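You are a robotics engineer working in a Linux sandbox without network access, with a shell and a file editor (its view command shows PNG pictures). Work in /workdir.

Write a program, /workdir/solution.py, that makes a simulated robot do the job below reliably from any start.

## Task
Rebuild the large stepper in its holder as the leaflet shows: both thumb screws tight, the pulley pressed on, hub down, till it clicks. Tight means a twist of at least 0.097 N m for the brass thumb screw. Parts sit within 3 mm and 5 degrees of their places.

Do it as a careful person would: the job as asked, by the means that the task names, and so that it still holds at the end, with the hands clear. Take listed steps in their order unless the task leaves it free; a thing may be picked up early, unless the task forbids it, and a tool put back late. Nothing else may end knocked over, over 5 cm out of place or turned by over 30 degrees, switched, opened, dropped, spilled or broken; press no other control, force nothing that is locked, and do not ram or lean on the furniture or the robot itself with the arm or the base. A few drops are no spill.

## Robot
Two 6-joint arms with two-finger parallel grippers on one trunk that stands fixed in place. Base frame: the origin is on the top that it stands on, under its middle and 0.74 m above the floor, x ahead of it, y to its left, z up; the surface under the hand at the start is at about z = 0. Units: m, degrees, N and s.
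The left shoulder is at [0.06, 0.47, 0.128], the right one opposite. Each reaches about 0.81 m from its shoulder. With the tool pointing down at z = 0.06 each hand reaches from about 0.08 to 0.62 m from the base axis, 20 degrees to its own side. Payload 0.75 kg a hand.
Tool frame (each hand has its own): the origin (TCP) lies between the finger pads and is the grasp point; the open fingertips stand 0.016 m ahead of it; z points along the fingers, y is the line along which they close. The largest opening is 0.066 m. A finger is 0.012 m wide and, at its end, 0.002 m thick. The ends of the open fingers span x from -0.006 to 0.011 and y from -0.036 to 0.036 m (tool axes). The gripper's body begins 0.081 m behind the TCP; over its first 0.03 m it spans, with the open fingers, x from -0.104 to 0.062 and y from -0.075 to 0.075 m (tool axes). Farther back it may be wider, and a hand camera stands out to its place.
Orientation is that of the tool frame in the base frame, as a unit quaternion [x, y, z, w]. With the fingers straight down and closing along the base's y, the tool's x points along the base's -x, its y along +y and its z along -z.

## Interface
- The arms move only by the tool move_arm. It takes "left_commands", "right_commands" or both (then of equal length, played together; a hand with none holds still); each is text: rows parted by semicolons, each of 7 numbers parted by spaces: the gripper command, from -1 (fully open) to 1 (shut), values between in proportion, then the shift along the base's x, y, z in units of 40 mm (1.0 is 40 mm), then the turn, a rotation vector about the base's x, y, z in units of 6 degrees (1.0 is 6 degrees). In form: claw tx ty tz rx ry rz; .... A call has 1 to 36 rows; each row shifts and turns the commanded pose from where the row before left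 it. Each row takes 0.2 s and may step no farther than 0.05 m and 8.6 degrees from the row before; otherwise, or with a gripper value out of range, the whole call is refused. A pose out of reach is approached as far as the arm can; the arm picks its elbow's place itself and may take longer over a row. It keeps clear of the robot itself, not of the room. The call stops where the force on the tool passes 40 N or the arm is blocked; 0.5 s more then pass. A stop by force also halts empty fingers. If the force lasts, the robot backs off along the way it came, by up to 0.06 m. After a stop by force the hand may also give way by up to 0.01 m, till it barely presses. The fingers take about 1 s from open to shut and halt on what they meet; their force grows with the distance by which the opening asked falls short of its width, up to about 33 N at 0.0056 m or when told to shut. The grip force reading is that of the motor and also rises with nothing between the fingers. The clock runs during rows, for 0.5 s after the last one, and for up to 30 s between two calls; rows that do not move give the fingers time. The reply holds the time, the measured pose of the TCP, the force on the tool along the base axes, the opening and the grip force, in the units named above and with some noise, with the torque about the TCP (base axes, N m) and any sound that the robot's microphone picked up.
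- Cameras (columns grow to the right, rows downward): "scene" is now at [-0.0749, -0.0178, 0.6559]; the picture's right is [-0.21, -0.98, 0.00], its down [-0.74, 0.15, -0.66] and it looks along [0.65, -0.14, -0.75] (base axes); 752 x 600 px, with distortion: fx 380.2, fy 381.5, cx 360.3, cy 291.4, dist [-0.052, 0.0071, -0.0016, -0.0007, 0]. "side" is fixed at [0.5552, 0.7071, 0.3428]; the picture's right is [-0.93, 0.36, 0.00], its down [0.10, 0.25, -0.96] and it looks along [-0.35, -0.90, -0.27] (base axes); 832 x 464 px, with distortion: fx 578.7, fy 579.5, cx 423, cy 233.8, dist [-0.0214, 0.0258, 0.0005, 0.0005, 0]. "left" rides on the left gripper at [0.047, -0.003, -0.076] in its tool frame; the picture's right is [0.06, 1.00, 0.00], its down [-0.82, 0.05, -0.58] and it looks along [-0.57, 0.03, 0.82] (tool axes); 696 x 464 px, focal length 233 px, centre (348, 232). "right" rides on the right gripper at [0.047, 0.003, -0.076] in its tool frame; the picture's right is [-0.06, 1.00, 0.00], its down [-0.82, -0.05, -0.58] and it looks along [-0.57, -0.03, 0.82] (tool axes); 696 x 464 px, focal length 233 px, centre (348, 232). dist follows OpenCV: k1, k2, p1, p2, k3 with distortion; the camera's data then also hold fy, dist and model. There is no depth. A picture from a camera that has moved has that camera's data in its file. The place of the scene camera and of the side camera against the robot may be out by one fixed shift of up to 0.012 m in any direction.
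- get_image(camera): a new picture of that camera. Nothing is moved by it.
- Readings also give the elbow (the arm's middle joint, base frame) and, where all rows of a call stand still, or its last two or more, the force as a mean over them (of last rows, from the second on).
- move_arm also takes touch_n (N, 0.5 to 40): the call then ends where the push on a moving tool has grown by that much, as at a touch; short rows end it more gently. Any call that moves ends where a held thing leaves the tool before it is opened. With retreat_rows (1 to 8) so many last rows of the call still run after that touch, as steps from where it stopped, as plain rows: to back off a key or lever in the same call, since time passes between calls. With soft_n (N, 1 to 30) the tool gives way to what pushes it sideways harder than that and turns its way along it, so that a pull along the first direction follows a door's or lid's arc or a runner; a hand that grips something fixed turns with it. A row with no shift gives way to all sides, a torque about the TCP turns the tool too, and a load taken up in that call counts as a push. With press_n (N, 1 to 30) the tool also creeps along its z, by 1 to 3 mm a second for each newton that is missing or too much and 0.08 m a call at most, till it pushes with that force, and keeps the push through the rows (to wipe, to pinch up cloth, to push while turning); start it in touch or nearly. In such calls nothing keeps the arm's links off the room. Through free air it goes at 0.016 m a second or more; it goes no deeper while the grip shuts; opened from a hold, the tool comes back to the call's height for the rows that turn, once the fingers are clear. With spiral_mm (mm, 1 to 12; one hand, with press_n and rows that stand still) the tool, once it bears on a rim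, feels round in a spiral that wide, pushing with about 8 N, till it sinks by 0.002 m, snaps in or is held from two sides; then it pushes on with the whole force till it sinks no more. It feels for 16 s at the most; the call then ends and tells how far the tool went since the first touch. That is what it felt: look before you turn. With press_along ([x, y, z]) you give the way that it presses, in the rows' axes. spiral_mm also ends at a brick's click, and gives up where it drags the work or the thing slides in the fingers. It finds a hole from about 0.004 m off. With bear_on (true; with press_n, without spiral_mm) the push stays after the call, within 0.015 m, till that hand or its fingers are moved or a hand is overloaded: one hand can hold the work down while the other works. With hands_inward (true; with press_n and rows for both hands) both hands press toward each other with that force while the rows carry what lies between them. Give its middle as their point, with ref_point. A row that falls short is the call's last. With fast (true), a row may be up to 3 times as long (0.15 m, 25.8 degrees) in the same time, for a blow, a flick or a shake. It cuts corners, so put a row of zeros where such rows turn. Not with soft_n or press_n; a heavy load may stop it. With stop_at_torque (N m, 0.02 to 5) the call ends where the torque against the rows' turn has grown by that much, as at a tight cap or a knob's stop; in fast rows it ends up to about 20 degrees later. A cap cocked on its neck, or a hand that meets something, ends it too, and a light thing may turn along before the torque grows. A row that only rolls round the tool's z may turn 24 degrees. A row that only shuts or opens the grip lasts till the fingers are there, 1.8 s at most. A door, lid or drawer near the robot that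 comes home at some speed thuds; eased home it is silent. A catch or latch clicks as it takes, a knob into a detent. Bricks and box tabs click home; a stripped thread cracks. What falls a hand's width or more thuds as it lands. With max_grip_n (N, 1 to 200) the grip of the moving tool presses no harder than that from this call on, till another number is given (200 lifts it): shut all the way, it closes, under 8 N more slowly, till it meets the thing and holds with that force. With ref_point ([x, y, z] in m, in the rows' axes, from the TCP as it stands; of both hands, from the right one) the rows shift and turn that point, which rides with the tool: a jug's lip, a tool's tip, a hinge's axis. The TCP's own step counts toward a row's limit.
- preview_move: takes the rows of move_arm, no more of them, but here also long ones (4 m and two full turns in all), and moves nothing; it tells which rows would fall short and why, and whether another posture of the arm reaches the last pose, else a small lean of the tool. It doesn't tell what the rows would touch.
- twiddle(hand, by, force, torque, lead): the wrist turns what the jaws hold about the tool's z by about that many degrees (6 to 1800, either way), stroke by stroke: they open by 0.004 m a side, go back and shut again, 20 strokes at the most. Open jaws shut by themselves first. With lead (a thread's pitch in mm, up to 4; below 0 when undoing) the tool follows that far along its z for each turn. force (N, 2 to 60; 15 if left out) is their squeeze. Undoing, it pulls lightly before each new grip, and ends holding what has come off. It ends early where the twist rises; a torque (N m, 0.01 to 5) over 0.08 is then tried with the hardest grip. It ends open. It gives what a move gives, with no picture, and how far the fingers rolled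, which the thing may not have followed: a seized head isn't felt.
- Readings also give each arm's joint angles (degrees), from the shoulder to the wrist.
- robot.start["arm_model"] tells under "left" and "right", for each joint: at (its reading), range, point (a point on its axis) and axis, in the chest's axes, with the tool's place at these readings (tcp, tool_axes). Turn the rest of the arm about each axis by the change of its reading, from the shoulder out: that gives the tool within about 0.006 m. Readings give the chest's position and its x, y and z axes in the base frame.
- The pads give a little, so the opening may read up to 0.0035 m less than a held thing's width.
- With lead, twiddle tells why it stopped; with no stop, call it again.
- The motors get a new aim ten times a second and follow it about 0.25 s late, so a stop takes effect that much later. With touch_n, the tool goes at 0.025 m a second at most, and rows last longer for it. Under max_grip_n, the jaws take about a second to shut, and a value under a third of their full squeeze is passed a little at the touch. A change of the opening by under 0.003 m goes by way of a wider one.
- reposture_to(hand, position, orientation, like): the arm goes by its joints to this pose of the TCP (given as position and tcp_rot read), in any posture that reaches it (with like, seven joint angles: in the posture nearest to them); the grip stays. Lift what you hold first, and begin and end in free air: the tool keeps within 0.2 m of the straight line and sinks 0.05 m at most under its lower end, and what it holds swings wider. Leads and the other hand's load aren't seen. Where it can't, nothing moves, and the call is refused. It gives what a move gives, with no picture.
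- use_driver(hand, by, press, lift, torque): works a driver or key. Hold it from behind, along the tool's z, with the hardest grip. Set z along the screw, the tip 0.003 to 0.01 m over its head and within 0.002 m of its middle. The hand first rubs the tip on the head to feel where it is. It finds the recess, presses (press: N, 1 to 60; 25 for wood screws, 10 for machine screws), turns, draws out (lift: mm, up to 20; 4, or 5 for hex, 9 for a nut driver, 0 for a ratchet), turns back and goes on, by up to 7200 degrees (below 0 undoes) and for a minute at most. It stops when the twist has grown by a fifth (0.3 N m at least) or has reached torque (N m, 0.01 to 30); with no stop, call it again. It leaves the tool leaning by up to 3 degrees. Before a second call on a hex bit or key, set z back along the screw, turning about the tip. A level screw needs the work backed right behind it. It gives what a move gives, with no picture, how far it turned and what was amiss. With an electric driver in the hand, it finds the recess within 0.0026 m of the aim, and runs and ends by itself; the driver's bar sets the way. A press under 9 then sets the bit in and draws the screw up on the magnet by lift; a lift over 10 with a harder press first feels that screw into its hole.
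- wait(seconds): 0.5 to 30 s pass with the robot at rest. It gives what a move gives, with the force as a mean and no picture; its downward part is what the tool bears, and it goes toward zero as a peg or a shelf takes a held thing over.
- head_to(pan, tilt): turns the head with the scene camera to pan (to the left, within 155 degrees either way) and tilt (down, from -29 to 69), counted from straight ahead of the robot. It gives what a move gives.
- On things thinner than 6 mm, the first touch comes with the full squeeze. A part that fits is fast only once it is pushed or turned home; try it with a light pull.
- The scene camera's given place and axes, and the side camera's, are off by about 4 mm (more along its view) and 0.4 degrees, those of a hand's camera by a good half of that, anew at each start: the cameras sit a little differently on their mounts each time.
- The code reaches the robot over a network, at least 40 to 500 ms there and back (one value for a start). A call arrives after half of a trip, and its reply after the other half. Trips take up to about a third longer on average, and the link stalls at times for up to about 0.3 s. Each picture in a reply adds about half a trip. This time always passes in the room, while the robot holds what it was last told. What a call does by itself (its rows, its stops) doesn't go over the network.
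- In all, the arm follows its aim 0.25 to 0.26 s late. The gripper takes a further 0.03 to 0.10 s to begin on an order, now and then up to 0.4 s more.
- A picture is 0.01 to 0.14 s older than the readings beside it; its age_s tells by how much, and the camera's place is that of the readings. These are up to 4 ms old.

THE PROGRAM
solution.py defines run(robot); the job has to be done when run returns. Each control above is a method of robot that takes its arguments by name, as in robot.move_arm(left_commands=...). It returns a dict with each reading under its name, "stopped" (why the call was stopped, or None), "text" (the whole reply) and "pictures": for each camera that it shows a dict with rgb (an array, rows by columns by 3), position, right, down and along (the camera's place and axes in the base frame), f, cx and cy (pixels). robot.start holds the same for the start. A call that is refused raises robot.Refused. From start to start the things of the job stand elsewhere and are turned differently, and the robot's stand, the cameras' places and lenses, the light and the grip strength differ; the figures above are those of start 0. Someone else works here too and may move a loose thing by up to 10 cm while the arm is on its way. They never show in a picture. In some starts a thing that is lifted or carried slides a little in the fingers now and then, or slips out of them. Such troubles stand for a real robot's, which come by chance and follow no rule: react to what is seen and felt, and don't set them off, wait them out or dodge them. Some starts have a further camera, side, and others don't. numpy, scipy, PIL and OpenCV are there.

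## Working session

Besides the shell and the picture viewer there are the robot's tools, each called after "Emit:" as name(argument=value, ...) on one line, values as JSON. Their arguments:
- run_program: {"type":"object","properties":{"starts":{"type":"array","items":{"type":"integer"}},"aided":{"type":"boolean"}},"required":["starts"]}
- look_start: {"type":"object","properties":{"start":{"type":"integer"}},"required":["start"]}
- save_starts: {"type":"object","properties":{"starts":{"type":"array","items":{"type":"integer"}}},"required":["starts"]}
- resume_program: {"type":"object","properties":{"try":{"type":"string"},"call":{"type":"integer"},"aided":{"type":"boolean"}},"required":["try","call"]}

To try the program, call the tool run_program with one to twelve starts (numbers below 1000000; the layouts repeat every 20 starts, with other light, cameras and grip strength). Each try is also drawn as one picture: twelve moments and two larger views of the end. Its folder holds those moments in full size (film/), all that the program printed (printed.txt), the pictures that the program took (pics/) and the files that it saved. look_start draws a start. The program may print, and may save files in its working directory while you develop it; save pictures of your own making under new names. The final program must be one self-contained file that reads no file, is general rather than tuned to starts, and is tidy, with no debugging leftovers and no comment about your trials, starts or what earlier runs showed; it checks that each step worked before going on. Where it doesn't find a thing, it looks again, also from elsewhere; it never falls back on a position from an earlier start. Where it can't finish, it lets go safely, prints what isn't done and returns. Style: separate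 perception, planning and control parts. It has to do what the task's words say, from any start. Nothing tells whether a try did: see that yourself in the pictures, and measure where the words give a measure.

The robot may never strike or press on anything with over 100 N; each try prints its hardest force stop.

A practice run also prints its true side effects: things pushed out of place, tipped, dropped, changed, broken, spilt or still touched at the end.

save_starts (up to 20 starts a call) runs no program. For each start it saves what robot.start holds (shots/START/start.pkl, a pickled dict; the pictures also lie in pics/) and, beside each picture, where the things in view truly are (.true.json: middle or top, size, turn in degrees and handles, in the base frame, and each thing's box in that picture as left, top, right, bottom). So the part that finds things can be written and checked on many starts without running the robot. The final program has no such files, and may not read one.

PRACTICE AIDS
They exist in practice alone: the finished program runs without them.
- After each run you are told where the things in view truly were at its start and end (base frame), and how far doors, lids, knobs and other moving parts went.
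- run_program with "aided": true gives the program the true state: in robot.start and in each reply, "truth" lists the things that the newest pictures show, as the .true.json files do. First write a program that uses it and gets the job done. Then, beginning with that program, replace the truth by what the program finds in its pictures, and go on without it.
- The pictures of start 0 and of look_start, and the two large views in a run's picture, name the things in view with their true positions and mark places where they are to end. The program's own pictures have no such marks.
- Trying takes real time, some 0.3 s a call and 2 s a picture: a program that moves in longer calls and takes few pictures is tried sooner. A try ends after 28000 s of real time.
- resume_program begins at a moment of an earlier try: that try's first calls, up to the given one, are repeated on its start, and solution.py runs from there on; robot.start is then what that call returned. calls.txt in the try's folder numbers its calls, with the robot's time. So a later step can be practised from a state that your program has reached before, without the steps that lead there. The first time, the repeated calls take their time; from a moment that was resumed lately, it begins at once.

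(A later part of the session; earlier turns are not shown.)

```bash
cd /workdir && grep -v "miss \| move " runs/039_start818/trace.txt | head -120; ls runs/039_start818 | head -60
```

```text
[  0    0] == find ['holder']
[  4    8] SURVEY holder [350.  34.  15.] tilt 0 yaw -176 score 0.86 guises 0
[  4    8] SURVEY stator [443. 180.  25.] tilt 0 yaw 93 score 0.87 guises 0
[  4    8] SURVEY rear end cap [489. 291.  12.] tilt 6 yaw -81 score 0.80 guises 0
[  4    8] SURVEY front end cap [171. -92.  15.] tilt 1 yaw 29 score 0.94 guises 0
[  4    8] SURVEY pulley [ 204. -210.   14.] tilt 0 yaw 0 score 0.90 guises 1
[  4    8] SURVEY thumb screw [ 383. -198.   78.] tilt 0 yaw -0 score 0.79 guises 1
[  4    8] SURVEY thumb screw [ 444. -199.   77.] tilt 0 yaw -0 score 0.77 guises 2
[  4    8] SURVEY rotor [351. 182.  33.] tilt 0 yaw -0 score 0.52 guises 1
[  4    8] HEAD 0 leaflet (array([0.51, 0.  ]), 0) places 147 clutter 4
[  4    8] == install ['rear end cap']
[  4    8] == check_motor []
[  6   15]    l holder        sup 0.79 vis 208 sur 1.8 ok  d[ 8.9  0.5 -4.4 -0.4  0.6  3.3]
[  8   19]    l holder        sup 0.84 vis 197 sur 1.0 ok  d[-1.4 -0.5  0.8 -0.   0.3  0.3]
[ 10   23]    l holder        sup 0.85 vis 217 sur 0.6 ok  d[ 0.2 -0.1  0.2 -0.2  0.1  0. ]
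[ 10   23] == inspect ['rear end cap']
[ 12   27] IDENT rear end cap False False [479. 289.  13.] tilt 6 yaw -81 
[ 14   32]    l rear end cap  sup 0.83 vis 173 sur 1.2 ok  d[ 0.3  3.5  4.1  7.9 -2.3  2.2]
[ 14   32] IDENT rear end cap True True [476. 289.  17.] tilt 14 yaw 101 
[ 14   32] PICK rear end cap left at [474. 289.   9.] tilt 14 slant 4/15 cost 2.19 [-26.  27.  91.   6.  63. 138.]
[ 17   45]    l rear end cap  sup 0.74 vis 214 sur 0.5 ok  d[ 0.2  0.6  0.2 -0.1  0.1  0.1]
[ 19   46]    l rear end cap  sup 0.77 vis 228 sur 0.7 ok  d[-0.  -0.1  0.2 -0.3 -0.1  0. ]
[ 21   48]    l rear end cap  sup 0.74 vis 235 sur 0.5 ok  d[-0.   0.1 -0.2  0.1  0.   0. ]
[ 24   52]    l rear end cap  sup 0.74 vis 225 sur 0.4 ok  d[ 0.3 -0.4  0.1 -0.   0.3  0.1]
[ 24   52] == set_in ['rear end cap']
[ 26   59]    l rear end cap  sup 0.67 vis 226 sur 1.5 ok  d[-0.1 -0.2  0.2 -0.3 -0.4 -0.2] seat[ 2.4 -0.3 22.9 -0.3 -0.4 -0.2]
[ 26   59]    l holder        sup 0.87 vis  85 sur 1.2 ok  d[-0.2 -0.5  0.9 -0.1  0.6  0.2]
[ 28   61]    l rear end cap  sup 0.70 vis 227 sur 1.2 ok  d[-0.1 -0.   0.  -0.  -0.2 -0.2] seat[ 0.8  0.7  9.6  0.2 -0.4 -0.3]
[ 28   61]    l holder        sup 0.84 vis 114 sur 0.6 ok  d[ 0.1 -0.2 -0.1  0.   0.1  0.1]
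[ 30   63]    l rear end cap  sup 0.68 vis 227 sur 0.8 ok  d[ 0.1  0.   0.   0.2 -0.2 -0.1] seat[-0.6  0.   2.8  0.2 -0.2  0. ]
[ 30   63]    l holder        sup 0.85 vis 130 sur 0.6 ok  d[-0.2  0.   0.1 -0.1 -0.   0. ]
[ 30   63] LOWER rear end cap to [ 0.1 -0.1 -1.2] got [-0.4  0.   2.7  0.3 -0.2  0. ]
[ 32   65]    l rear end cap  sup 0.68 vis 223 sur 1.4 ok  d[-0.   0.5 -0.1  2.7 -0.2 -0.3] seat[-0.4  0.   1.7  2.9 -0.3 -0.3]
[ 32   65]    l holder        sup 0.80 vis 130 sur 0.9 ok  d[ 0.  -0.3 -0.  -0.1  0.  -0. ]
[ 32   65] LOWER rear end cap to [-0.   0.1 -4.2] got [-0.4  0.2  1.7  2.9 -0.3 -0.3]
[ 34   67]    l rear end cap  sup 0.64 vis 224 sur 2.0 ok  d[ 0.1  0.1  0.1  0.9 -0.3  0.1] seat[-0.2 -0.2  2.2  1.   0.3  0.1]
[ 34   67]    l holder        sup 0.79 vis 123 sur 0.5 ok  d[ 0.1 -0.2  0.1 -0.  -0.  -0.1]
[ 34   67] LOWER rear end cap to [-0.1  0.  -5. ] got [-0.3 -0.   2.   1.   0.4  0.1]
[ 34   67] == let_go ['rear end cap']
[ 38   71]    l rear end cap  sup 0.70 vis 218 sur 1.6 ok  d[ 0.1 -0.  -0.5  1.5 -0.7  0.1] seat[-0.2 -0.   1.5  2.5 -0.3  0.2]
[ 38   71]    l holder        sup 0.85 vis 142 sur 0.6 ok  d[-0.2  0.   0.1  0.   0.2 -0.1]
[ 38   71] SETTLE rear end cap [-0.1 -0.   1.6  2.4 -0.4  0.2]
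[ 38   71] == install ['stator']
[ 38   71] == inspect ['stator']
[ 40   77]    l stator        sup 0.71 vis 155 sur 1.3 ok  d[ 0.2  5.6  5.4 -0.3 -0.8  0.9]
[ 40   77] IDENT stator True True [433. 184.  30.] tilt 1 yaw 94 
[ 40   77] PICK stator left at [433. 183.  10.] tilt 0 slant 0/0 cost 0.25 [-39.  29.  84.   2.  68. -46.]
[ 42   82]    l stator        sup 0.84 vis 163 sur 0.9 ok  d[ 0.7 -0.2  0.4  0.1 -0.3  0.2]
[ 44   84]    l stator        sup 0.87 vis 169 sur 1.1 ok  d[ 0.3  0.4 -0.1 -0.1 -0.1  0. ]
[ 46   86]    l stator        sup 0.85 vis 174 sur 0.7 ok  d[ 0.1 -0.2  0.  -0.   0.1  0.1]
[ 49   90]    l stator        sup 0.87 vis 174 sur 0.3 ok  d[-0.3 -0.3  0.  -0.   0.3  0. ]
[ 49   90] == set_in ['stator']
[ 51   96]    l stator        sup 0.89 vis 174 sur 0.5 ok  d[ 0.  -0.  -0.1  0.  -0.  -0. ] seat[ 2.5  1.3 22.2  0.1  0.1  0. ]
[ 51   96]    l rear end cap  sup 0.62 vis  42 sur 1.1 ok  d[-0.6 -0.7 -0.3  0.   0.1 -0.4] seat[-0.7 -0.9 -0.2  0.1  0.1 -0.1]
[ 51   96]    l holder        sup 0.90 vis  84 sur 3.0 ok  d[0.7 1.  0.5 0.3 0.  0.2]
[ 53   98]    l stator        sup 0.88 vis 174 sur 0.3 ok  d[ 0.   0.  -0.   0.  -0.1 -0. ] seat[-0.1  0.2  8.9  0.1 -0.1  0.2]
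[ 53   98]    l rear end cap  sup 0.65 vis  39 sur 1.7 ok  d[-0.5 -0.7  0.2  0.   0.  -0.2] seat[-1.1 -1.5  0.3  0.1  0.  -0.2]
[ 53   98]    l holder        sup 0.89 vis  79 sur 3.0 ok  d[0.3 0.8 0.2 0.1 0.1 0.1]
[ 55  100]    l stator        sup 0.87 vis 174 sur 0.2 ok  d[-0.  0. -0.  0. -0. -0.] seat[-0.6  1.7  2.3  0.4  0.1  0. ]
[ 55  100]    l rear end cap  sup 0.57 vis  40 sur 0.8 ok  d[-0.1  0.1 -0.1  0.   0.  -0.3] seat[-0.8 -1.1  0.   0.1  0.  -0.4]
[ 55  100]    l holder        sup 0.87 vis  82 sur 0.9 ok  d[ 0.2 -0.   0.1  0.   0.1  0.1]
[ 55  100] LOWER stator to [ 0.1 -0.  -3.5] got [-0.5  1.6  2.2  0.4  0.   0.2]
[ 57  102]    l stator        sup 0.88 vis 174 sur 0.4 ok  d[ 0.  -0.1 -0.  -0.1 -0.  -0. ] seat[-0.4  0.1  7.8 -0.2 -0.1 -0.1]
[ 57  102]    l rear end cap  sup 0.58 vis  40 sur 1.3 ok  d[-0.1  0.3 -0.2  0.1  0.  -0.3] seat[-0.9 -0.8 -0.1  0.2  0.  -0.7]
[ 57  102]    l holder        sup 0.88 vis  80 sur 1.3 ok  d[ 0.3  0.1  0.2 -0.   0.   0.1]
[ 59  104]    l stator        sup 0.85 vis 174 sur 0.8 ok  d[ 0.  -0.1  0.  -0.3 -0.1 -0. ] seat[-0.5  0.2  2.   0.5  0.1 -0.1]
[ 59  104]    l rear end cap  sup 0.56 vis  39 sur 0.8 ok  d[ 0.1 -0.3  0.1 -0.1  0.  -0.2] seat[-0.8 -1.4  0.2  0.  -0.  -0.7]
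[ 59  104]    l holder        sup 0.87 vis  82 sur 0.7 ok  d[-0.  -0.1 -0.1  0.1  0.1  0.1]
[ 59  104] LOWER stator to [ 0.2 -0.6 -3.5] got [-0.6  0.5  1.9  0.4 -0.  -0. ]
[ 61  105]    l stator        sup 0.85 vis 174 sur 0.2 ok  d[ 0.  0.  0.  0. -0. -0.] seat[ 2.  -1.5  6.2 -0.  -0.5  0. ]
[ 61  105]    l rear end cap  sup 0.70 vis  34 sur 1.1 ok  d[ 0.2 -0.4 -0.1 -0.  -0.   0.1] seat[-0.8 -1.5 -0.   0.1 -0.  -0.6]
[ 61  105]    l holder        sup 0.89 vis  77 sur 2.3 ok  d[ 0.1  0.6 -0.   0.   0.   0. ]
[ 63  106]    l stator        sup 0.88 vis 179 sur 0.9 ok  d[ 0.  -0.1 -0.  -0.1 -0.  -0. ] seat[-1.1 -0.1  8.9  0.5  0.3 -0.2]
[ 63  106]    l rear end cap  sup 0.62 vis  39 sur 1.2 ok  d[ 0.1 -0.4  0.1 -0.   0.  -0.2] seat[-0.9 -1.8  0.1  0.1  0.  -0.8]
[ 63  106]    l holder        sup 0.87 vis  79 sur 1.7 ok  d[-0.1  0.4  0.1  0.1  0.1  0. ]
[ 65  108]    l stator        sup 0.88 vis 179 sur 0.5 ok  d[ 0.  -0.  -0.  -0.1 -0.  -0. ] seat[ 0.3  0.3  7.8  0.6 -0.1 -0. ]
[ 65  108]    l rear end cap  sup 0.63 vis  40 sur 0.9 ok  d[ 0.2 -0.2  0.  -0.   0.  -0.1] seat[-0.7 -1.7  0.1  0.1 -0.  -0.9]
[ 65  108]    l holder        sup 0.87 vis  80 sur 1.3 ok  d[-0.1  0.2 -0.2  0.2  0.1  0. ]
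[ 67  110]    l stator        sup 0.87 vis 179 sur 0.3 ok  d[ 0.  -0.  -0.  -0.1 -0.  -0. ] seat[-0.4  0.3  1.9  0.9  0.2 -0.1]
[ 67  110]    l rear end cap  sup 0.57 vis  39 sur 1.0 ok  d[-0.1 -0.2 -0.1  0.   0.  -0.3] seat[-0.9 -1.7 -0.1  0.1  0.  -1.1]
[ 67  110]    l holder        sup 0.86 vis  78 sur 1.0 ok  d[ 0.1  0.1  0.3 -0.   0.   0.1]
[ 67  110] LOWER stator to [ 0.5 -1.2 -3.5] got [-0.3  0.5  1.8  0.9  0.2  0.1]
[ 69  111]    l stator        sup 0.88 vis 179 sur 0.2 ok  d[ 0. -0. -0. -0.  0. -0.] seat[ 1.1  0.3  9.5  0.6 -0.3 -0.4]
[ 69  111]    l rear end cap  sup 0.55 vis  40 sur 0.7 BAD d[ 0.2 -0.1 -0.1 -0.  -0.  -0.1] seat[-0.7 -1.8 -0.1  0.1 -0.  -1.1]
[ 69  111]    l holder        sup 0.86 vis  78 sur 0.5 ok  d[ 0.1 -0.1 -0.  -0.   0.   0. ]
[ 71  112]    l stator        sup 0.88 vis 179 sur 0.2 ok  d[-0.  0.  0. -0.  0. -0.] seat[ 0.7  0.7  9.6  0.6 -0.3 -0.2]
[ 71  112]    l rear end cap  sup 0.59 vis  40 sur 0.5 ok  d[-0.   0.   0.  -0.   0.  -0.1] seat[-0.9 -1.6  0.1  0.1 -0.  -1.1]
[ 71  112]    l holder        sup 0.88 vis  78 sur 1.0 ok  d[-0.2  0.1 -0.   0.   0.1  0. ]
[ 73  114]    l stator        sup 0.87 vis 179 sur 0.1 ok  d[-0. -0. -0. -0.  0. -0.] seat[ 0.7  0.6  9.4  0.6 -0.4 -0.1]
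[ 73  114]    l rear end cap  sup 0.67 vis  39 sur 1.2 ok  d[ 0.9 -0.   0.  -0.   0.   2.9] seat[ 0.1 -1.7  0.1  0.1 -0.   1.8]
[ 73  114]    l holder        sup 0.86 vis  78 sur 0.6 ok  d[-0.1  0.1 -0.  -0.   0.   0. ]
[ 75  116]    l stator        sup 0.85 vis 179 sur 1.1 ok  d[ 0.  -0.2  0.  -0.4 -0.1 -0. ] seat[-0.7  0.6  1.7  1.1  0.4 -0.2]
[ 75  116]    l rear end cap  sup 0.62 vis  39 sur 1.0 ok  d[ 0.1  0.5  0.1  0.  -0.   0.2] seat[ 0.2 -1.3  0.1  0.1 -0.   2. ]
[ 75  116]    l holder        sup 0.88 vis  76 sur 0.5 ok  d[-0.2 -0.1 -0.  -0.  -0.  -0. ]
[ 75  116] LOWER stator to [ 0.8 -1.1 -3.5] got [-0.7  0.1  1.7  1.1  0.3 -0.4]
[ 77  118]    l stator        sup 0.86 vis 179 sur 0.6 ok  d[ 0.  -0.   0.  -0.1 -0.   0. ] seat[ 0.3 -1.5  9.3  0.3 -0.1 -0.2]
[ 77  118]    l rear end cap  sup 0.62 vis  34 sur 1.0 ok  d[ 0.4  0.4 -0.1  0.1 -0.   0. ] seat[ 0.6 -1.3 -0.   0.1 -0.1  2. ]
[ 77  118]    l holder        sup 0.88 vis  78 sur 2.0 ok  d[-0.3 -0.5  0.1 -0.1  0.1 -0. ]
[ 79  120]    l stator        sup 0.84 vis 179 sur 0.3 ok  d[ 0.  -0.   0.  -0.1 -0.   0. ] seat[-0.2 -0.4  1.9  0.8  0.1 -0.1]
[ 79  120]    l rear end cap  sup 0.62 vis  38 sur 1.1 ok  d[ 0.  -0.5 -0.   0.   0.  -0.2] seat[ 0.4 -1.9  0.   0.1  0.   1.8]
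[ 79  120]    l holder        sup 0.88 vis  76 sur 0.7 ok  d[-0.   0.2 -0.  -0.   0.   0. ]
[ 79  120] LOWER stator to [ 0.2 -1.3 -3.5] got [-0.2 -0.   2.   0.8  0.   0.1]
[ 81  121]    l stator        sup 0.86 vis 179 sur 0.3 ok  d[ 0.  -0.   0.  -0.1 -0.  -0. ] seat[ 1.3 -1.1  8.   0.8 -0.2 -0.2]
[ 81  121]    l rear end cap  sup 0.64 vis  36 sur 0.9 ok  d[ 0.2 -0.2 -0.2  0.  -0.  -0. ] seat[ 0.6 -1.8 -0.1  0.1 -0.   1.9]
[ 81  121]    l holder        sup 0.90 vis  76 sur 1.0 ok  d[-0.2  0.2  0.1 -0.   0.1 -0. ]
[ 83  122]    l stator        sup 0.87 vis 179 sur 0.1 ok  d[ 0. -0.  0.  0. -0.  0.] seat[ 2.  -2.6  8.5  0.4 -0.4  0. ]
[ 83  122]    l rear end cap  sup 0.53 vis  20 sur 0.7 BAD d[ 0.1  0.2 -0.   0.  -0.   0. ] seat[ 0.5 -1.5  0.   0.1 -0.   1.9]
[ 83  122]    l holder        sup 0.87 vis  72 sur 0.5 ok  d[-0.  -0.   0.2 -0.   0.  -0. ]
[ 85  124]    l stator        sup 0.86 vis 179 sur 0.3 ok  d[ 0.  0.  0.  0. -0.  0.] seat[ 0.5 -0.8  3.8  1.  -0.1  0.1]
[ 85  124]    l rear end cap  sup 0.67 vis  34 sur 0.7 ok  d[-0.2  0.2 -0.1  0.   0.  -0.2] seat[ 0.3 -1.6 -0.1  0.1 -0.   1.7]
[ 85  124]    l holder        sup 0.88 vis  76 sur 0.5 ok  d[-0.1  0.1  0.   0.   0.   0. ]
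[ 85  124] LOWER stator to [ 1.7 -2.2 -3.5] got [ 0.7 -0.9  3.8  0.9 -0.2  0.2]
[ 87  126]    l stator        sup 0.85 vis 179 sur 0.4 ok  d[ 0.  -0.1 -0.  -0.1 -0.   0. ] seat[ 0.4 -0.6  9.8  0.4 -0.2  0.1]
[ 87  126]    l rear end cap  sup 0.63 vis  38 sur 0.3 ok  d[ 0.1  0.   0.1 -0.  -0.  -0. ] seat[ 0.6 -1.7  0.2  0.1 -0.   1.8]
[ 87  126]    l holder        sup 0.91 vis  76 sur 0.3 ok  d[-0.   0.1  0.  -0.   0.   0. ]
[ 89  128]    l stator        sup 0.85 vis 179 sur 0.2 ok  d[-0. -0. -0.  0. -0.  0.] seat[-0.2  0.6  2.1  0.7 -0.1 -0.3]
[ 89  128]    l rear end cap  sup 0.61 vis  40 sur 0.3 ok  d[-0.  -0.1  0.1 -0.   0.  -0. ] seat[ 0.5 -1.9  0.2  0.1 -0.   1.7]
[ 89  128]    l holder        sup 0.88 vis  77 sur 0.4 ok  d[ 0.1 -0.1 -0.1 -0.1 -0.   0. ]
[ 89  128] LOWER stator to [ 0.6 -0.6 -3.5] got [-0.2  0.7  2.1  0.8 -0.1 -0.3]
[ 91  130]    l stator        sup 0.86 vis 179 sur 0.2 ok  d[-0. -0. -0. -0.  0.  0.] seat[ 0.2 -1.5  6.6  0.1 -0.1 -0.1]
calls.txt
check000.pkl
check004.pkl
check038.pkl
check097.pkl
check106.pkl
film
film.png
im000_left.png
im000_right.png
im000_scene.png
im000_side.png
im004_scene.png
im006_left.png
im008_left.png
im010_left.png
im012_left.png
im014_left.png
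im017_left.png
im019_left.png
im021_left.png
im024_left.png
im026_left.png
im028_left.png
im030_left.png
im032_left.png
im034_left.png
im038_left.png
im040_left.png
im042_left.png
im044_left.png
im046_left.png
im049_left.png
im051_left.png
im053_left.png
im055_left.png
im057_left.png
im059_left.png
im061_left.png
im063_left.png
im065_left.png
im067_left.png
im069_left.png
im071_left.png
im073_left.png
im075_left.png
im077_left.png
im079_left.png
im081_left.png
im083_left.png
im085_left.png
im087_left.png
im089_left.png
im091_left.png
im093_left.png
im095_left.png
im097_left.png
im099_left.png
im101_left.png
im106_left.png
```

```bash
cd /workdir && python - <<'E'
import cv2, numpy as np
ims=[cv2.imread(f'runs/039_start818/im{n:03d}_left.png') for n in (12,14,17,21,26,38)]
cv2.imwrite('v/m818.png', np.vstack([np.hstack(ims[i:i+2]) for i in (0,2,4)]))
E
```

```text
(no output)
```

View /workdir/v/m818.png

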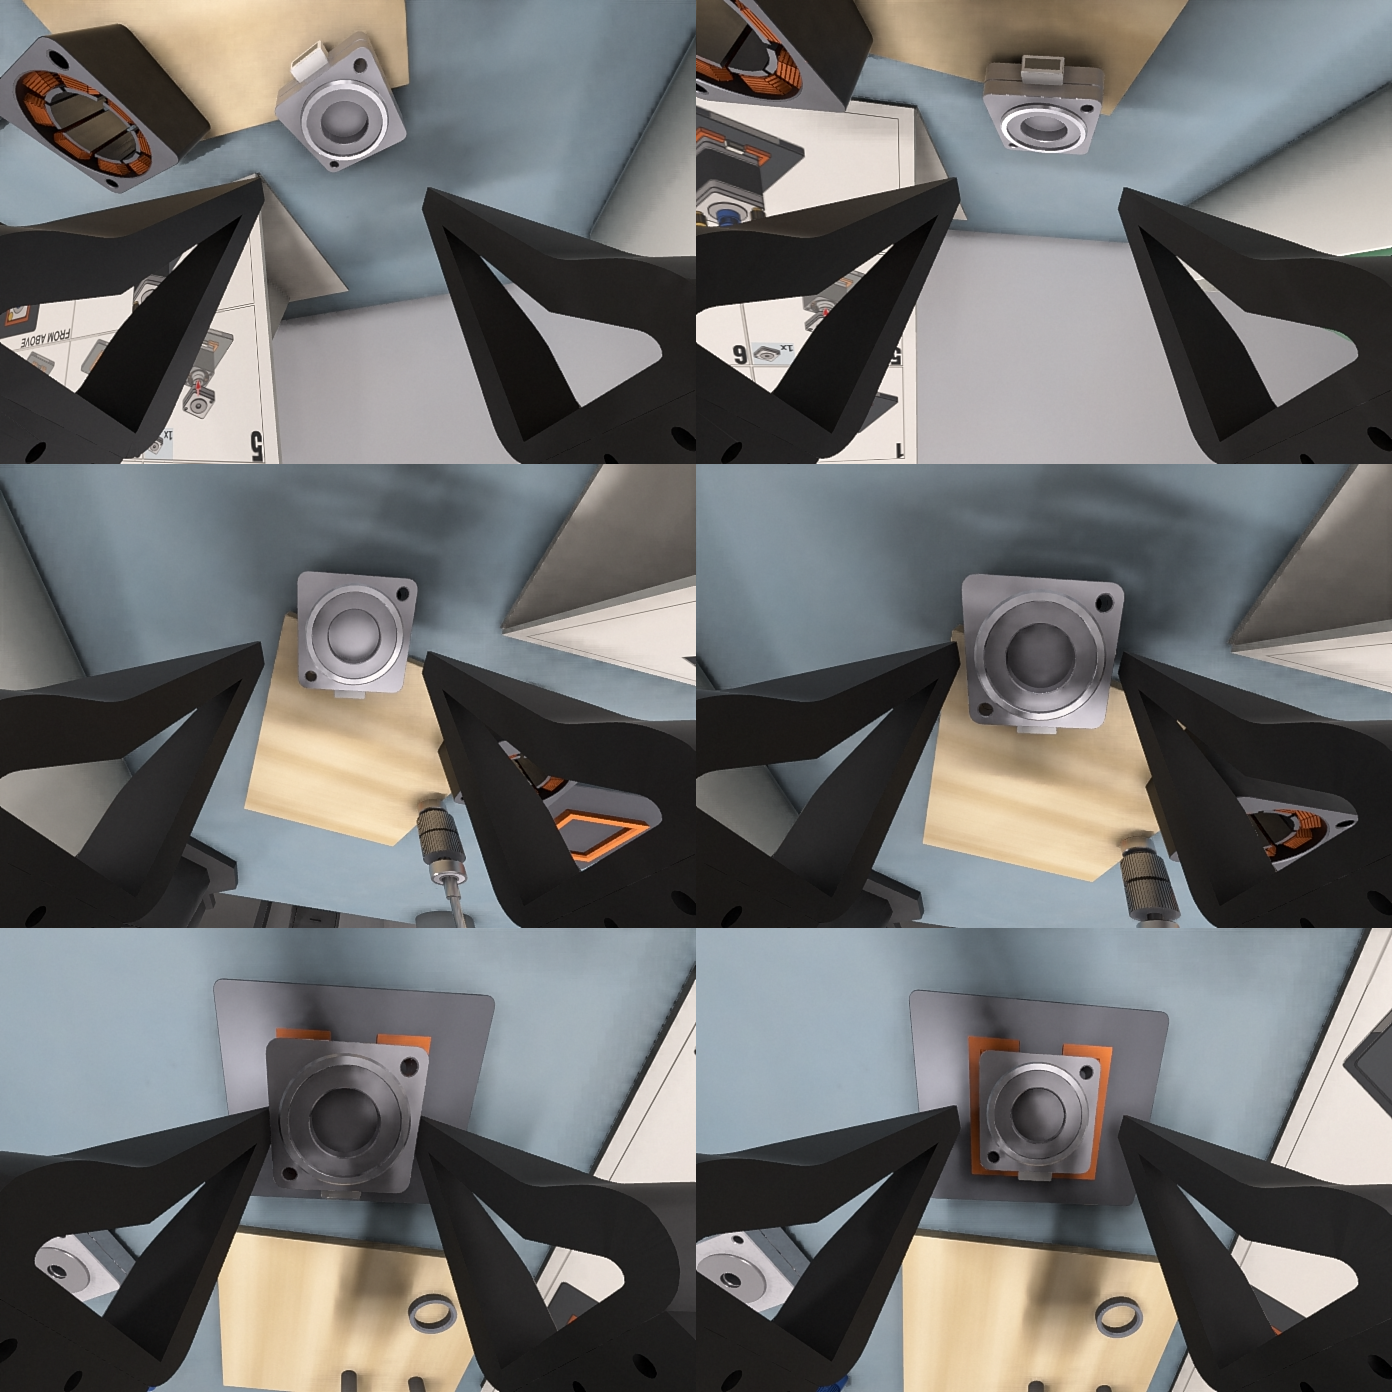

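```bash
cd /workdir && cat src/d_edges.py src/e_belief.py; for r in $(ls runs | cut -d_ -f1 | sort -u); do echo -n "$r:$(ls runs/${r}_*/log.pkl 2>/dev/null | wc -l)/$(ls runs/${r}_*/im0*.png 2>/dev/null | wc -l) "; done; echo; cat dev/lib.py; cat dev/idtest.py; nproc
```

```text
# =============================================================================
# Perception, part 1: fitting a shape's edges to a picture
# =============================================================================
class View:
    """A picture as a pinhole camera would take it. `place` is the camera's pose as given."""

    def __init__(self, picture):
        rgb = np.asarray(picture["rgb"])
        self.focal = float(picture["f"])
        self.centre = np.array([picture["cx"], picture["cy"]], float) - 0.5
        if picture.get("dist") is not None:
            rgb = self._undistorted(rgb, picture)
        axes = np.array([picture["right"], picture["down"], picture["along"]]).T
        self.place = pose(picture["position"], Rotation.from_matrix(axes).as_matrix())
        self.rgb = rgb.astype(np.float32)
        grey = self.rgb.mean(axis=2)
        red, green, blue = np.moveaxis(self.rgb, 2, 0)
        colour = [cv2.GaussianBlur(c, (0, 0), 0.9) for c in ((red - blue) * 0.9, (green - (red + blue) / 2) * 0.9)]
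        self.tones = np.dstack([cv2.GaussianBlur(grey, (0, 0), 0.6), *colour])
        grain = np.median(np.abs(cv2.Sobel(self.tones[..., 0], cv2.CV_32F, 1, 0) / 8))
        self.faint = 1.2 + 2.0 * grain      # the slope of an edge that counts for half
        self.size = np.array(grey.shape[::-1])

    def _undistorted(self, rgb, picture):
        given = np.array([[self.focal, 0, self.centre[0]], [0, picture.get("fy", self.focal), self.centre[1]], [0, 0, 1]])
        wanted = given.copy()
        wanted[1, 1] = self.focal
        maps = cv2.initUndistortRectifyMap(given, np.array(picture["dist"], float), None, wanted,
                                           rgb.shape[1::-1], cv2.CV_32FC1)
        return cv2.remap(rgb, *maps, cv2.INTER_CUBIC, borderMode=cv2.BORDER_REPLICATE)

    def project(self, points):
        """Pixels of points given in the camera's frame."""
        points = np.asarray(points)
        return points[..., :2] / np.maximum(points[..., 2:], 1e-3) * self.focal + self.centre

    def ray(self, pixel):
        return unit(np.r_[(np.asarray(pixel) - self.centre) / self.focal, 1])

    def holds(self, pixels, border=3):
        return ((pixels > border) & (pixels < self.size - 1 - border)).all(axis=-1)

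    def sample(self, image, pixels):
        pixels = pixels.astype(np.float32)
        return cv2.remap(image, pixels[..., 0], pixels[..., 1], cv2.INTER_LINEAR, borderMode=cv2.BORDER_REPLICATE)


@dataclass
class Trace:
    """The visible edges of a shape, drawn into a picture."""
    edges: Edges
    pixels: np.ndarray
    normals: np.ndarray     # across the edge, in the picture
    motion: np.ndarray      # pixels moved per twist of the shape, N x 2 x 6
    weights: np.ndarray
    dark: np.ndarray        # true where the picture must get brighter along the normal
    index: np.ndarray


def trace(view, shape, T, screens=()):
    """Draws a shape with pose T in the camera's frame; screens are (shape, pose, margin) that may hide it."""
    eye = inverse(T)[:3, 3]
    edges = shape.edges(eye)
    points = carry(T, edges.points)
    keep = (edges.weights > 0) & (points[:, 2] > 0.02) & view.holds(view.project(points))
    keep[keep] = ~shape.hides(edges.points[keep], eye, -0.25 * MM)
    for screen, place, margin in screens:
        back = inverse(place)
        keep[keep] = ~screen.hides(carry(back, points[keep]), back[:3, 3], margin)
    edges, points = edges[keep], points[keep]
    lens = np.zeros((len(points), 2, 3))
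    lens[:, 0, 0] = lens[:, 1, 1] = 1
    lens[:, :, 2] = -points[:, :2] / points[:, 2:]
    lens = lens * (view.focal / points[:, 2, None, None]) @ T[:3, :3]
    along = np.einsum("nij,nj->ni", lens, edges.tangents)
    stretch = np.linalg.norm(along, axis=1) + 1e-9
    normals = np.c_[along[:, 1], -along[:, 0]] / stretch[:, None]
    side = (np.einsum("nij,nj->ni", lens, edges.outward) * normals).sum(axis=1)
    normals[side < 0] *= -1
    motion = np.concatenate([lens, np.cross(edges.points[:, None], lens)], axis=2)
    pixels = view.project(points)
    weights = edges.weights * np.clip(2.5 * stretch * points[:, 2] / view.focal, 0, 1)
    return Trace(edges, pixels, normals, motion, weights * distinctness(pixels, normals, edges.curve),
                 side != 0, np.flatnonzero(keep))


def distinctness(pixels, normals, curve):
    """Lowers the weight of points that crowd each other or lie next to another, parallel edge."""
    result = np.ones(len(pixels))
    if len(pixels) < 2:
        return result
    i, j = cKDTree(pixels).query_pairs(6.0, output_type="ndarray").T
    gap = pixels[j] - pixels[i]
    rival = ((curve[i] != curve[j]) & (np.abs((normals[i] * normals[j]).sum(axis=1)) > 0.9)
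             & (np.abs((gap * normals[i]).sum(axis=1)) < 2.2))
    result[np.r_[i[rival], j[rival]]] = 0.25
    crowd = np.clip(1 - np.linalg.norm(gap, axis=1) / 3, 0, 1) * (curve[i] == curve[j])
    return result / (1 + np.bincount(np.r_[i, j], np.r_[crowd, crowd], len(pixels)))


def edge_candidates(view, drawn, reach, count=4):
    """The strongest steps of tone across each edge point: their offsets (px) and how sure each is."""
    offsets = np.arange(-reach - 1.0, reach + 1.01, 0.5)
    across = drawn.pixels[:, None] + offsets[None, :, None] * drawn.normals[:, None]
    sideways = drawn.normals[:, None, ::-1] * [1, -1]
    profile = sum(view.sample(view.tones, across + s * sideways) for s in (-1.0, 0.0, 1.0)) / 3
    slope = profile[:, 2:] - profile[:, :-2]
    strength = np.linalg.norm(slope, axis=2)
    strength[drawn.dark] = np.maximum(slope[drawn.dark, :, 0], 0)
    before, here, after = strength[:, :-2], strength[:, 1:-1], strength[:, 2:]
    peak = (here > before) & (here >= after)
    found = offsets[2:-2] + 0.25 * (after - before) / np.maximum(2 * here - before - after, 1e-6) * peak
    sure = peak * here ** 2 / (here ** 2 + view.faint ** 2)
    sure *= np.sqrt(here / np.maximum(here.max(axis=1, keepdims=True), 1e-6))
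    best = np.argsort(-sure, axis=1)[:, :count]
    return np.take_along_axis(found, best, 1), np.take_along_axis(sure, best, 1)


@dataclass
class Fit:
    """A shape's pose in the camera's frame, and how well the picture bears it out."""
    T: np.ndarray
    covariance: np.ndarray      # of a twist in the shape's frame, the prior included
    information: np.ndarray     # the picture's part alone
    support: float              # the share of the visible edges that the picture shows
    visible: float              # the weight of the visible edges
    surprise: float             # distance from the prior, in standard deviations
    pull: np.ndarray = field(default=None, repr=False)      # information times the picture's own offset from T


EDGE_NOISE = 0.8    # px; more than the scatter, since neighbouring points err alike


def fit_edges(view, shape, prior, covariance, start=None, screens=(), reaches=(8, 4, 2.5)):
    """Refines a pose, from start, against the picture and a Gaussian prior."""
    T = prior if start is None else start
    stiffness = np.linalg.inv(covariance)
    information, pull, support, visible = np.zeros((6, 6)), np.zeros(6), 0.0, 0.0
    for reach in reaches:
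        drawn = trace(view, shape, T, screens)
        if len(drawn.pixels) < 6:
            support = visible = 0.0
            break
        found, sure = edge_candidates(view, drawn, reach)
        J = np.einsum("ni,nij->nj", drawn.normals, drawn.motion)
        towards_prior = to_twist(inverse(T) @ prior)
        step = np.zeros(6)
        for width in np.geomspace(reach / 2, reach / 5, 7):
            closeness = sure * np.exp(-0.5 * ((found - (J @ step)[:, None]) / width) ** 2)
            share = closeness / (closeness.sum(axis=1, keepdims=True) + 0.25)
            weights = drawn.weights[:, None] * share / max(EDGE_NOISE, width) ** 2
            information = J.T @ (J * weights.sum(axis=1)[:, None])
            pull = J.T @ (weights * found).sum(axis=1)
            step = np.linalg.solve(information + stiffness, pull + stiffness @ towards_prior)
        T = T @ from_twist(step)
        pull = pull - information @ step
        miss = found - (J @ step)[:, None]
        visible = drawn.weights.sum()
        support = drawn.weights @ (np.sqrt(sure) * np.exp(-0.5 * (miss / 0.7) ** 2)).max(axis=1) / visible
    offset = to_twist(inverse(prior) @ T)
    return Fit(T, np.linalg.inv(information + stiffness), information, support, visible,
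               np.sqrt(offset @ stiffness @ offset), pull)


def slope_maps(view):
    """How sure an edge is at each pixel, for eight directions of its normal: any edge, and dark to bright."""
    if not hasattr(view, "slopes"):
        gx, gy = (cv2.Sobel(view.tones, cv2.CV_32F, *order) / 8 for order in ((1, 0), (0, 1)))
        xx, xy, yy = ((a * b).sum(axis=2) for a, b in ((gx, gx), (gx, gy), (gy, gy)))
        scale = xx + yy + np.float32(2 * view.faint) ** 2
        plain, rising = [], []
        for a in np.arange(8) * np.pi / 8:
            c, s = np.float32(np.cos(a)), np.float32(np.sin(a))
            power = c * c * xx + 2 * c * s * xy + s * s * yy
            plain.append(cv2.GaussianBlur((2 * power - xx - yy) / scale, (0, 0), 0.8))
            rising.append(cv2.GaussianBlur((c * gx[..., 0] + s * gy[..., 0]) / np.sqrt(scale), (0, 0), 0.8))
        view.slopes = np.stack(plain + rising)
    return view.slopes


def search_shifts(view, shape, T, reach, screens=(), step_px=2.0):
    """Slides a shape across the line of sight by up to reach (m). Gives the best score and pose."""
    drawn = trace(view, shape, T, screens)
    if drawn.weights.sum() < 6:
        return 0.0, T
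    chosen = np.flatnonzero(drawn.weights > 0.1)
    chosen = chosen[::len(chosen) // 160 + 1]
    sight = unit(T[:3, :3].T @ T[:3, 3])
    first = unit(np.cross(sight, Y if abs(sight[1]) < 0.9 else X))
    basis = np.array([first, np.cross(sight, first)])
    step = max(step_px * max(T[2, 3], 0.06) / view.focal, reach / 60)
    ticks = np.arange(-int(reach / step), int(reach / step) + 1) * step
    grid = np.stack(np.meshgrid(ticks, ticks), axis=-1).reshape(-1, 2)
    shifts = grid[np.linalg.norm(grid, axis=1) <= reach + 1e-9] @ basis
    spots = drawn.pixels[chosen, :, None] + drawn.motion[chosen, :, :3] @ shifts.T
    u, v = (np.clip(spots[:, k] + 0.5, 0, view.size[k] - 1).astype(np.int32) for k in (0, 1))
    direction = np.round(np.arctan2(*drawn.normals[chosen].T[::-1]) / (np.pi / 8)).astype(int) % 16
    dark = drawn.dark[chosen]
    values = slope_maps(view)[(direction % 8 + 8 * dark)[:, None], v, u]
    weights = drawn.weights[chosen]
    scores = (weights * np.where(dark & (direction >= 8), -1, 1)) @ values / weights.sum()
    best = int(np.argmax(scores))
    return float(scores[best]), T @ pose(shifts[best])


# =============================================================================
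# Perception, part 2: one Kalman filter for the arms' errors, the cameras and the things
# =============================================================================
@dataclass
class Estimate:
    """A pose, and its twist for each error of the filter's state."""
    T: np.ndarray
    J: np.ndarray

    def __matmul__(self, other):
        if isinstance(other, Estimate):
            return Estimate(self.T @ other.T, adjoint(inverse(other.T)) @ self.J + other.J)
        return Estimate(self.T @ other, adjoint(inverse(other)) @ self.J)

    def inverse(self):
        return Estimate(inverse(self.T), -adjoint(self.T) @ self.J)


class Belief:
    """Named states, each a pose or six joint offsets, with their joint covariance."""
    SIZE = 6 * 20

    def __init__(self):
        self.values, self.slots = {}, {}
        self.P = np.zeros((self.SIZE, self.SIZE))

    def put(self, key, value, noise):
        """Sets a state. Given an Estimate, its error stays tied to the others."""
        slot = self.slots.setdefault(key, slice(6 * len(self.slots), 6 * len(self.slots) + 6))
        tied = isinstance(value, Estimate)
        change = np.eye(self.SIZE)
        change[slot] = value.J if tied else 0
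        self.P = change @ self.P @ change.T
        self.P[slot, slot] += noise
        self.values[key] = value.T if tied else value

    def get(self, key):
        return Estimate(self.values[key], np.eye(self.SIZE)[self.slots[key]])

    def exact(self, T):
        return Estimate(T, np.zeros((6, self.SIZE)))

    def loosen(self, key, noise):
        self.P[self.slots[key], self.slots[key]] += noise

    def covariance(self, estimate):
        return estimate.J @ self.P @ estimate.J.T

    def update(self, estimate, T, information, floor=np.zeros((6, 6)), pull=np.zeros(6)):
        """Takes in that the estimate was measured as T; floor is an error that the measurement can't get under."""
        soften = np.linalg.inv(np.eye(6) + information @ floor)
        pull = soften @ (information @ to_twist(inverse(estimate.T) @ T) + pull)
        information = soften @ information
        gain = self.P @ estimate.J.T @ np.linalg.inv(np.eye(6) + information @ self.covariance(estimate))
        step = gain @ pull
        self.P = self.P - gain @ information @ estimate.J @ self.P
        self.P = (self.P + self.P.T) / 2
        for key, slot in self.slots.items():
            value = self.values[key]
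            self.values[key] = value + step[slot] if value.ndim == 1 else value @ from_twist(step[slot])


class Thing:
    """A part and where it is believed to be: on the table (no parent), in a hand or on another part."""

    def __init__(self, belief, kind):
        self.belief, self.kind = belief, kind
        self.shape, self.parent = kind.shape, None
        self.found = False          # there is a belief about where it is
        self.identified = False     # a hand's camera has seen it closely, and which way round it stands
        self.guises = []            # till then, other shapes and poses (in its frame) that would look alike from afar
        self.strayed = False        # it has been lost, so it may lie anyhow
        self.tries = 0              # at its seat, since it was last taken up
        self.doubts = 0             # how often it wasn't where it seemed, since it was last taken up or let go
        self.guided = False         # though it is held, it is deep in a bore

    @property
    def T(self):
        return self.estimate().T

    @property
    def held(self):
        return isinstance(self.parent, Hand)

    @property
    def seated(self):
        return isinstance(self.parent, Thing)

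    @property
    def middle(self):
        return self.kind.middle(self.T)

    def estimate(self):
        own = self.belief.get(self)
        return own if self.parent is None else self.parent.estimate() @ own

    def set_loose(self, T, noise):
        self.parent, self.found, self.identified, self.guises = None, True, False, []
        self.belief.put(self, T, noise)

    def lose(self):
        self.attach(None, 0.0)
        self.found, self.identified, self.strayed = False, False, True

    def attach(self, parent, noise):
        """From now on it moves with the parent."""
        estimate = self.estimate()
        self.belief.put(self, estimate if parent is None else parent.estimate().inverse() @ estimate, noise)
        self.parent, self.tries, self.doubts = parent, 0, 0

    def freedom(self, shift_mm, turn_deg):
        """The covariance of a move of that size, in the ways that the thing can move where it is."""
        if self.held and self.guided:
            return spread((min(shift_mm, 0.5), min(shift_mm, 0.5), shift_mm), min(turn_deg, 1))
        if self.held:
            tips = adjoint(inverse(self.T) @ self.parent.T @ pose(Z * FINGERTIP * MM))
            return tips @ spread(shift_mm * np.array([1, 0.3, 1]), turn_deg * np.array([0.4, 1, 0.4])) @ tips.T
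        if self.seated:
            return spread(shift_mm * self.kind.play * np.array([0.3, 0.3, 0]), (0, 0, turn_deg))
        if self.kind is HOLDER:
            return spread((shift_mm, shift_mm, 0), (0, 0, turn_deg))
        return spread(shift_mm, turn_deg)

    def slides(self):
        """Moves, in its own frame, that a held thing may have made: down, and round the line between the fingertips."""
        T, tips = self.T, self.parent.T @ pose(Z * FINGERTIP * MM)
        return [inverse(T) @ pose(-Z * drop * MM) @ tips @ turn(Y * swung * DEG) @ inverse(tips) @ T
                for drop in (0, 4, 8, 13, 18, 24) for swung in ((0,) if self.guided else (0, -9, 9))]

    def loosen(self, shift_mm, turn_deg):
        """Allows that it has moved."""
        self.belief.loosen(self, self.freedom(shift_mm, turn_deg))

    def relabel(self, T):
        """Moves its frame, as when it turns out to stand another way round."""
        self.belief.put(self, self.belief.get(self) @ T, 0.0)


class Hand:
    """Where a hand and its camera truly are, for the joint angles that are read."""
    DRIFT = spread(0.9, 0.35)       # what the offsets don't explain
    DRIFT_SPAN = 30 * DEG           # the joints' travel over which that error is forgotten

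    def __init__(self, belief, name, start):
        self.belief, self.name = belief, name
        self.linkage = Linkage(start["arm_model"][name], np.array(start["chest position"]))
        self.angles = self.linkage.solve(read_pose(start, name))
        self.opening = start[name + "_opening"]
        self.given_mount = inverse(read_pose(start, name)) @ View(start["pictures"][name]).place
        belief.put((name, "offsets"), np.zeros(6), np.diag(np.array([1.5, 1.0, 1.0, 3.0, 1.5, 3.0]) * DEG) ** 2)
        belief.put((name, "base"), np.eye(4), spread(3, 0.2))
        belief.put((name, "tip"), np.eye(4), spread(1, 0.3))
        belief.put((name, "drift"), np.eye(4), self.DRIFT)
        belief.put((name, "mount"), self.given_mount, spread(2, 0.2))

    def state(self, what):
        return self.belief.get((self.name, what))

    @property
    def T(self):
        return self.estimate().T

    def estimate(self):
        offsets = self.state("offsets")
        angles = self.angles + offsets.T
        links = Estimate(self.linkage.forward(angles), self.linkage.jacobian(angles) @ offsets.J)
        return self.state("base") @ links @ self.state("tip") @ self.state("drift")

    def camera(self):
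        return self.estimate() @ self.state("mount")

    def angles_for(self, T):
        """The joint angles that will be read when the tool truly is at T."""
        base, tip, drift, offsets = (self.belief.values[self.name, what] for what in ("base", "tip", "drift", "offsets"))
        return self.linkage.solve(inverse(base) @ T @ inverse(tip @ drift)) - offsets

    def pose_for(self, angles):
        base, tip, drift, offsets = (self.belief.values[self.name, what] for what in ("base", "tip", "drift", "offsets"))
        return base @ self.linkage.forward(angles + offsets) @ tip @ drift

    def note_reading(self, T):
        angles = self.linkage.solve(T)
        kept = np.exp(-np.linalg.norm(angles - self.angles) / self.DRIFT_SPAN)
        drift = self.state("drift")
        self.belief.put((self.name, "drift"), Estimate(blend(np.eye(4), drift.T, kept), drift.J * kept),
                        self.DRIFT * (1 - kept ** 2) + spread(0.1, 0.04))
        self.angles = angles


def read_pose(reply, name):
    return pose(reply[name + "_position"], Rotation.from_quat(reply[name + "_tcp_rot"]).as_matrix())
002:1/0 003:1/31 004:2/76 005:1/20 006:3/154 007:0/0 008:0/0 009:0/0 010:6/239 011:6/286 012:6/285 013:1/31 015:10/90 016:6/277 017:12/563 018:1/33 019:12/552 020:1/23 021:1/33 022:1/47 023:10/431 024:12/520 025:12/560 026:1/16 027:1/16 028:0/0 029:0/0 030:12/556 031:0/0 032:12/517 033:1/34 034:1/41 035:1/33 036:1/26 037:1/44 038:0/0 039:1/50 
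import sys,glob,pickle,json,time; sys.path.insert(0,'/workdir/dev')
for _f in sorted(glob.glob("/workdir/src/*.py")): exec(compile(open(_f).read().replace("best = int(np.argmax(merits))","best = int(np.argmax(merits)); self.merits = merits"),_f,'exec'))
from mont import *
np.set_printoptions(precision=2,suppress=True,linewidth=220)
KINDS={k.name:k for k in (HOLDER,REAR_CAP,STATOR,ROTOR,FRONT_CAP,SCREW,PULLEY)}
U6=np.r_[[MM]*3,[DEG]*3]
def load(run): return pickle.load(open(f'/workdir/runs/{run}/log.pkl','rb'))
def view_of(run,L,n,cam=None):
    cam=cam or list(L[n]['pictures'])[0]; c=dict(L[n]['pictures'][cam]); c['rgb']=cv2.imread(f'/workdir/runs/{run}/im%03d_%s.png'%(n,cam))[...,::-1]; return View(c)
def screens_of(d):
    return [(fingers_shape(d['opening']),d['tool'],.8*MM)]+[(KINDS[k].shape,T,0.) for k,T in d['others'] if np.linalg.norm(T[:3,3]-d['T'][:3,3])<.12]
def overlay(run,L,D,n,size=500,r=None,dots=True):
    v=view_of(run,L,n); ds=[(d,trace(v,KINDS[d['kind']].shape,d['T'],screens_of(d))) for d in D if d['n']==n]
    ds=[x for x in ds if len(x[1].pixels)]
    px=np.vstack([t.pixels for d,t in ds if d['kind']!='holder' or len(ds)==1] or [np.array([[0,0],[696,464]])]); c=(px.max(0)+px.min(0))/2
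    r=r or (px.max(0)-px.min(0)).max()/2+25; z=size/2/r
    im=crop((255*(v.rgb[...,::-1]/255)**0.7).astype(np.uint8),*c,r,z)
    for d,t in ds if dots else ():
        for p,w in zip(t.pixels,t.weights): cv2.circle(im,tuple(((p-c+r)*z*16).astype(int)),14,(0,255,0) if d['sup']>.55 else (0,0,255),-1,cv2.LINE_AA,4)
    return im
def rows_of(text): return np.array([[float(x) for x in r.split()] for r in text.split(';')])
def aims(L,h):
    """integrated commanded pose per call; segment number grows at each reset"""
    A=read_pose(L[0],h); seg=0
    for n,e in enumerate(L):
        t=e['kw'].get(h+'_commands'); mine=t or e['kw'].get('hand')==h
        if t:
            for r in rows_of(t): A=pose(A[:3,3]+r[1:4]*.04,(turn(r[4:]*6*DEG)@A)[:3,:3])
        if mine:
            if e['stopped'] or not t or 'press_n' in e['kw']: A=read_pose(e,h); seg+=1
            yield n,e,A,seg
def plot(series,out='/workdir/v/a.png',cols=3,W=520,H=300):
    ims=[]
    for title,x,y,c in series:
        im=np.full((H,W,3),255,np.uint8); x,y=np.array(x,float),np.array(y,float); x0,x1,y0,y1=x.min(),x.max(),y.min(),y.max()
        for a,b,k in zip(x,y,np.broadcast_to(c,x.shape)): cv2.circle(im,(int(10+(a-x0)/(x1-x0+1e-9)*(W-20)),int(H-10-(b-y0)/(y1-y0+1e-9)*(H-30))),2,[(200,0,0),(0,0,220),(0,150,0),(0,150,200),(150,0,150),(0,0,0)][int(k)%6],-1)
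        cv2.putText(im,'%s x[%.2f %.2f] y[%.2f %.2f]'%(title,x0,x1,y0,y1),(3,12),0,.45,(0,0,0),1); cv2.rectangle(im,(0,0),(W-1,H-1),(0,0,0)); ims.append(im)
    mont(ims,cols,out)
class _U(pickle.Unpickler):
    def persistent_load(s,k): return None if k in('REC','START') else globals()[k]
def job_at(run,n):
    import __main__
    for k,v in list(globals().items()):
        if isinstance(v,type): setattr(__main__,k,v)
    job=Job.__new__(Job); vars(job).update(_U(open(f'/workdir/runs/{run}/check%03d.pkl'%n,'rb')).load()); return job
import os; os.environ['OMP_NUM_THREADS']='1'; os.environ['OPENBLAS_NUM_THREADS']='1'
from lib import *
import re,ast
from droptest import Stub
from multiprocessing import Pool
def cases(pat):
    for f in sorted(glob.glob(f'/workdir/runs/{pat}/trace.txt')):
        run=f.split('/')[3]; lines=open(f).read().split('\n'); checks=sorted(int(c[-7:-4].lstrip('k')) if c[-8]=='k' else int(c[-8:-4]) for c in glob.glob(f'/workdir/runs/{run}/check*.pkl')); seen=set(); cur=None
        for i,l in enumerate(lines):
            if '== inspect' in l: cur=[run,l.split("'")[1],max(c for c in checks if c<=int(l[1:l.index(' ',4)].split()[0])),[],None]; 
            if 'IDENT' in l and cur:
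                cur[3].append(int(l[1:].split()[0])); cur[4]=ast.literal_eval(lines[i+1].split('TRUE')[1].strip()) if 'TRUE' in lines[i+1] else None
                if len(cur[3])==1: yield cur
def one(c):
    run,kind,check,ns,truth=c; L,D=load(run); job=job_at(run,check); st=Stub(run,L); job.robot=job.eyes.robot=job.survey.robot=st
    ts=[t for t in job.things if t.kind.name==kind and t.found and not t.identified and not t.parent]
    if not ts or not truth: return
    thing=ts[0]
    if not thing.strayed and not os.environ.get('ALL'): return
    t0=time.process_time(); s=''
    for n,m in zip(ns,(.02,.015,.01,0)):
        hand=next(h for h in job.hands if h.name in L[n]['pictures']); hand.opening=.066; st.n=n
        r=job.eyes.identify(hand,thing,m); s+='T' if r else 'f'
        if r: break
    mid=carry(thing.T,Z*thing.kind.height/2*MM)/MM; c,tt=min(truth,key=lambda x:np.linalg.norm(mid-x[0])); tilt=tilt_of(thing.T)/DEG
    ok=r and abs(tilt-tt)<8 and np.linalg.norm(mid-c)<15
    v=view_of(run,L,n); T=inverse(hand.camera().T)@thing.T; t=trace(v,thing.shape,T); ce=v.project(carry(T,Z*thing.kind.height/2*MM)); R=85; z=1.45
    im=crop((255*(v.rgb[...,::-1]/255)**0.7).astype(np.uint8),*ce,R,z)
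    for p in t.pixels: cv2.circle(im,tuple(((p-ce+R)*z*16).astype(int)),10,(0,255,0) if r else (0,0,255),-1,cv2.LINE_AA,4)
    return '%s.%d %-6s %s (was %d) true %s t%d got d%s t%.0f cpu %.0f %s'%(run[-3:],ns[0],kind[:6],s,len(ns),c,tt,np.round(mid-c).astype(int),tilt,time.process_time()-t0,'ok' if ok else 'FALSE' if r else 'unsure'),im
if __name__=='__main__':
    cs=[c for c in list(cases(sys.argv[1])) if any(x in c[1] or x=='%s.%d'%(c[0][-3:],c[3][0]) for x in sys.argv[2:])]
    res=[r for r in Pool(2).map(one,cs,1) if r]
    for s,_ in res: print(s)
    mont([im for _,im in res][:36],6,labels=[s[:14] for s,_ in res][:36])
2
```

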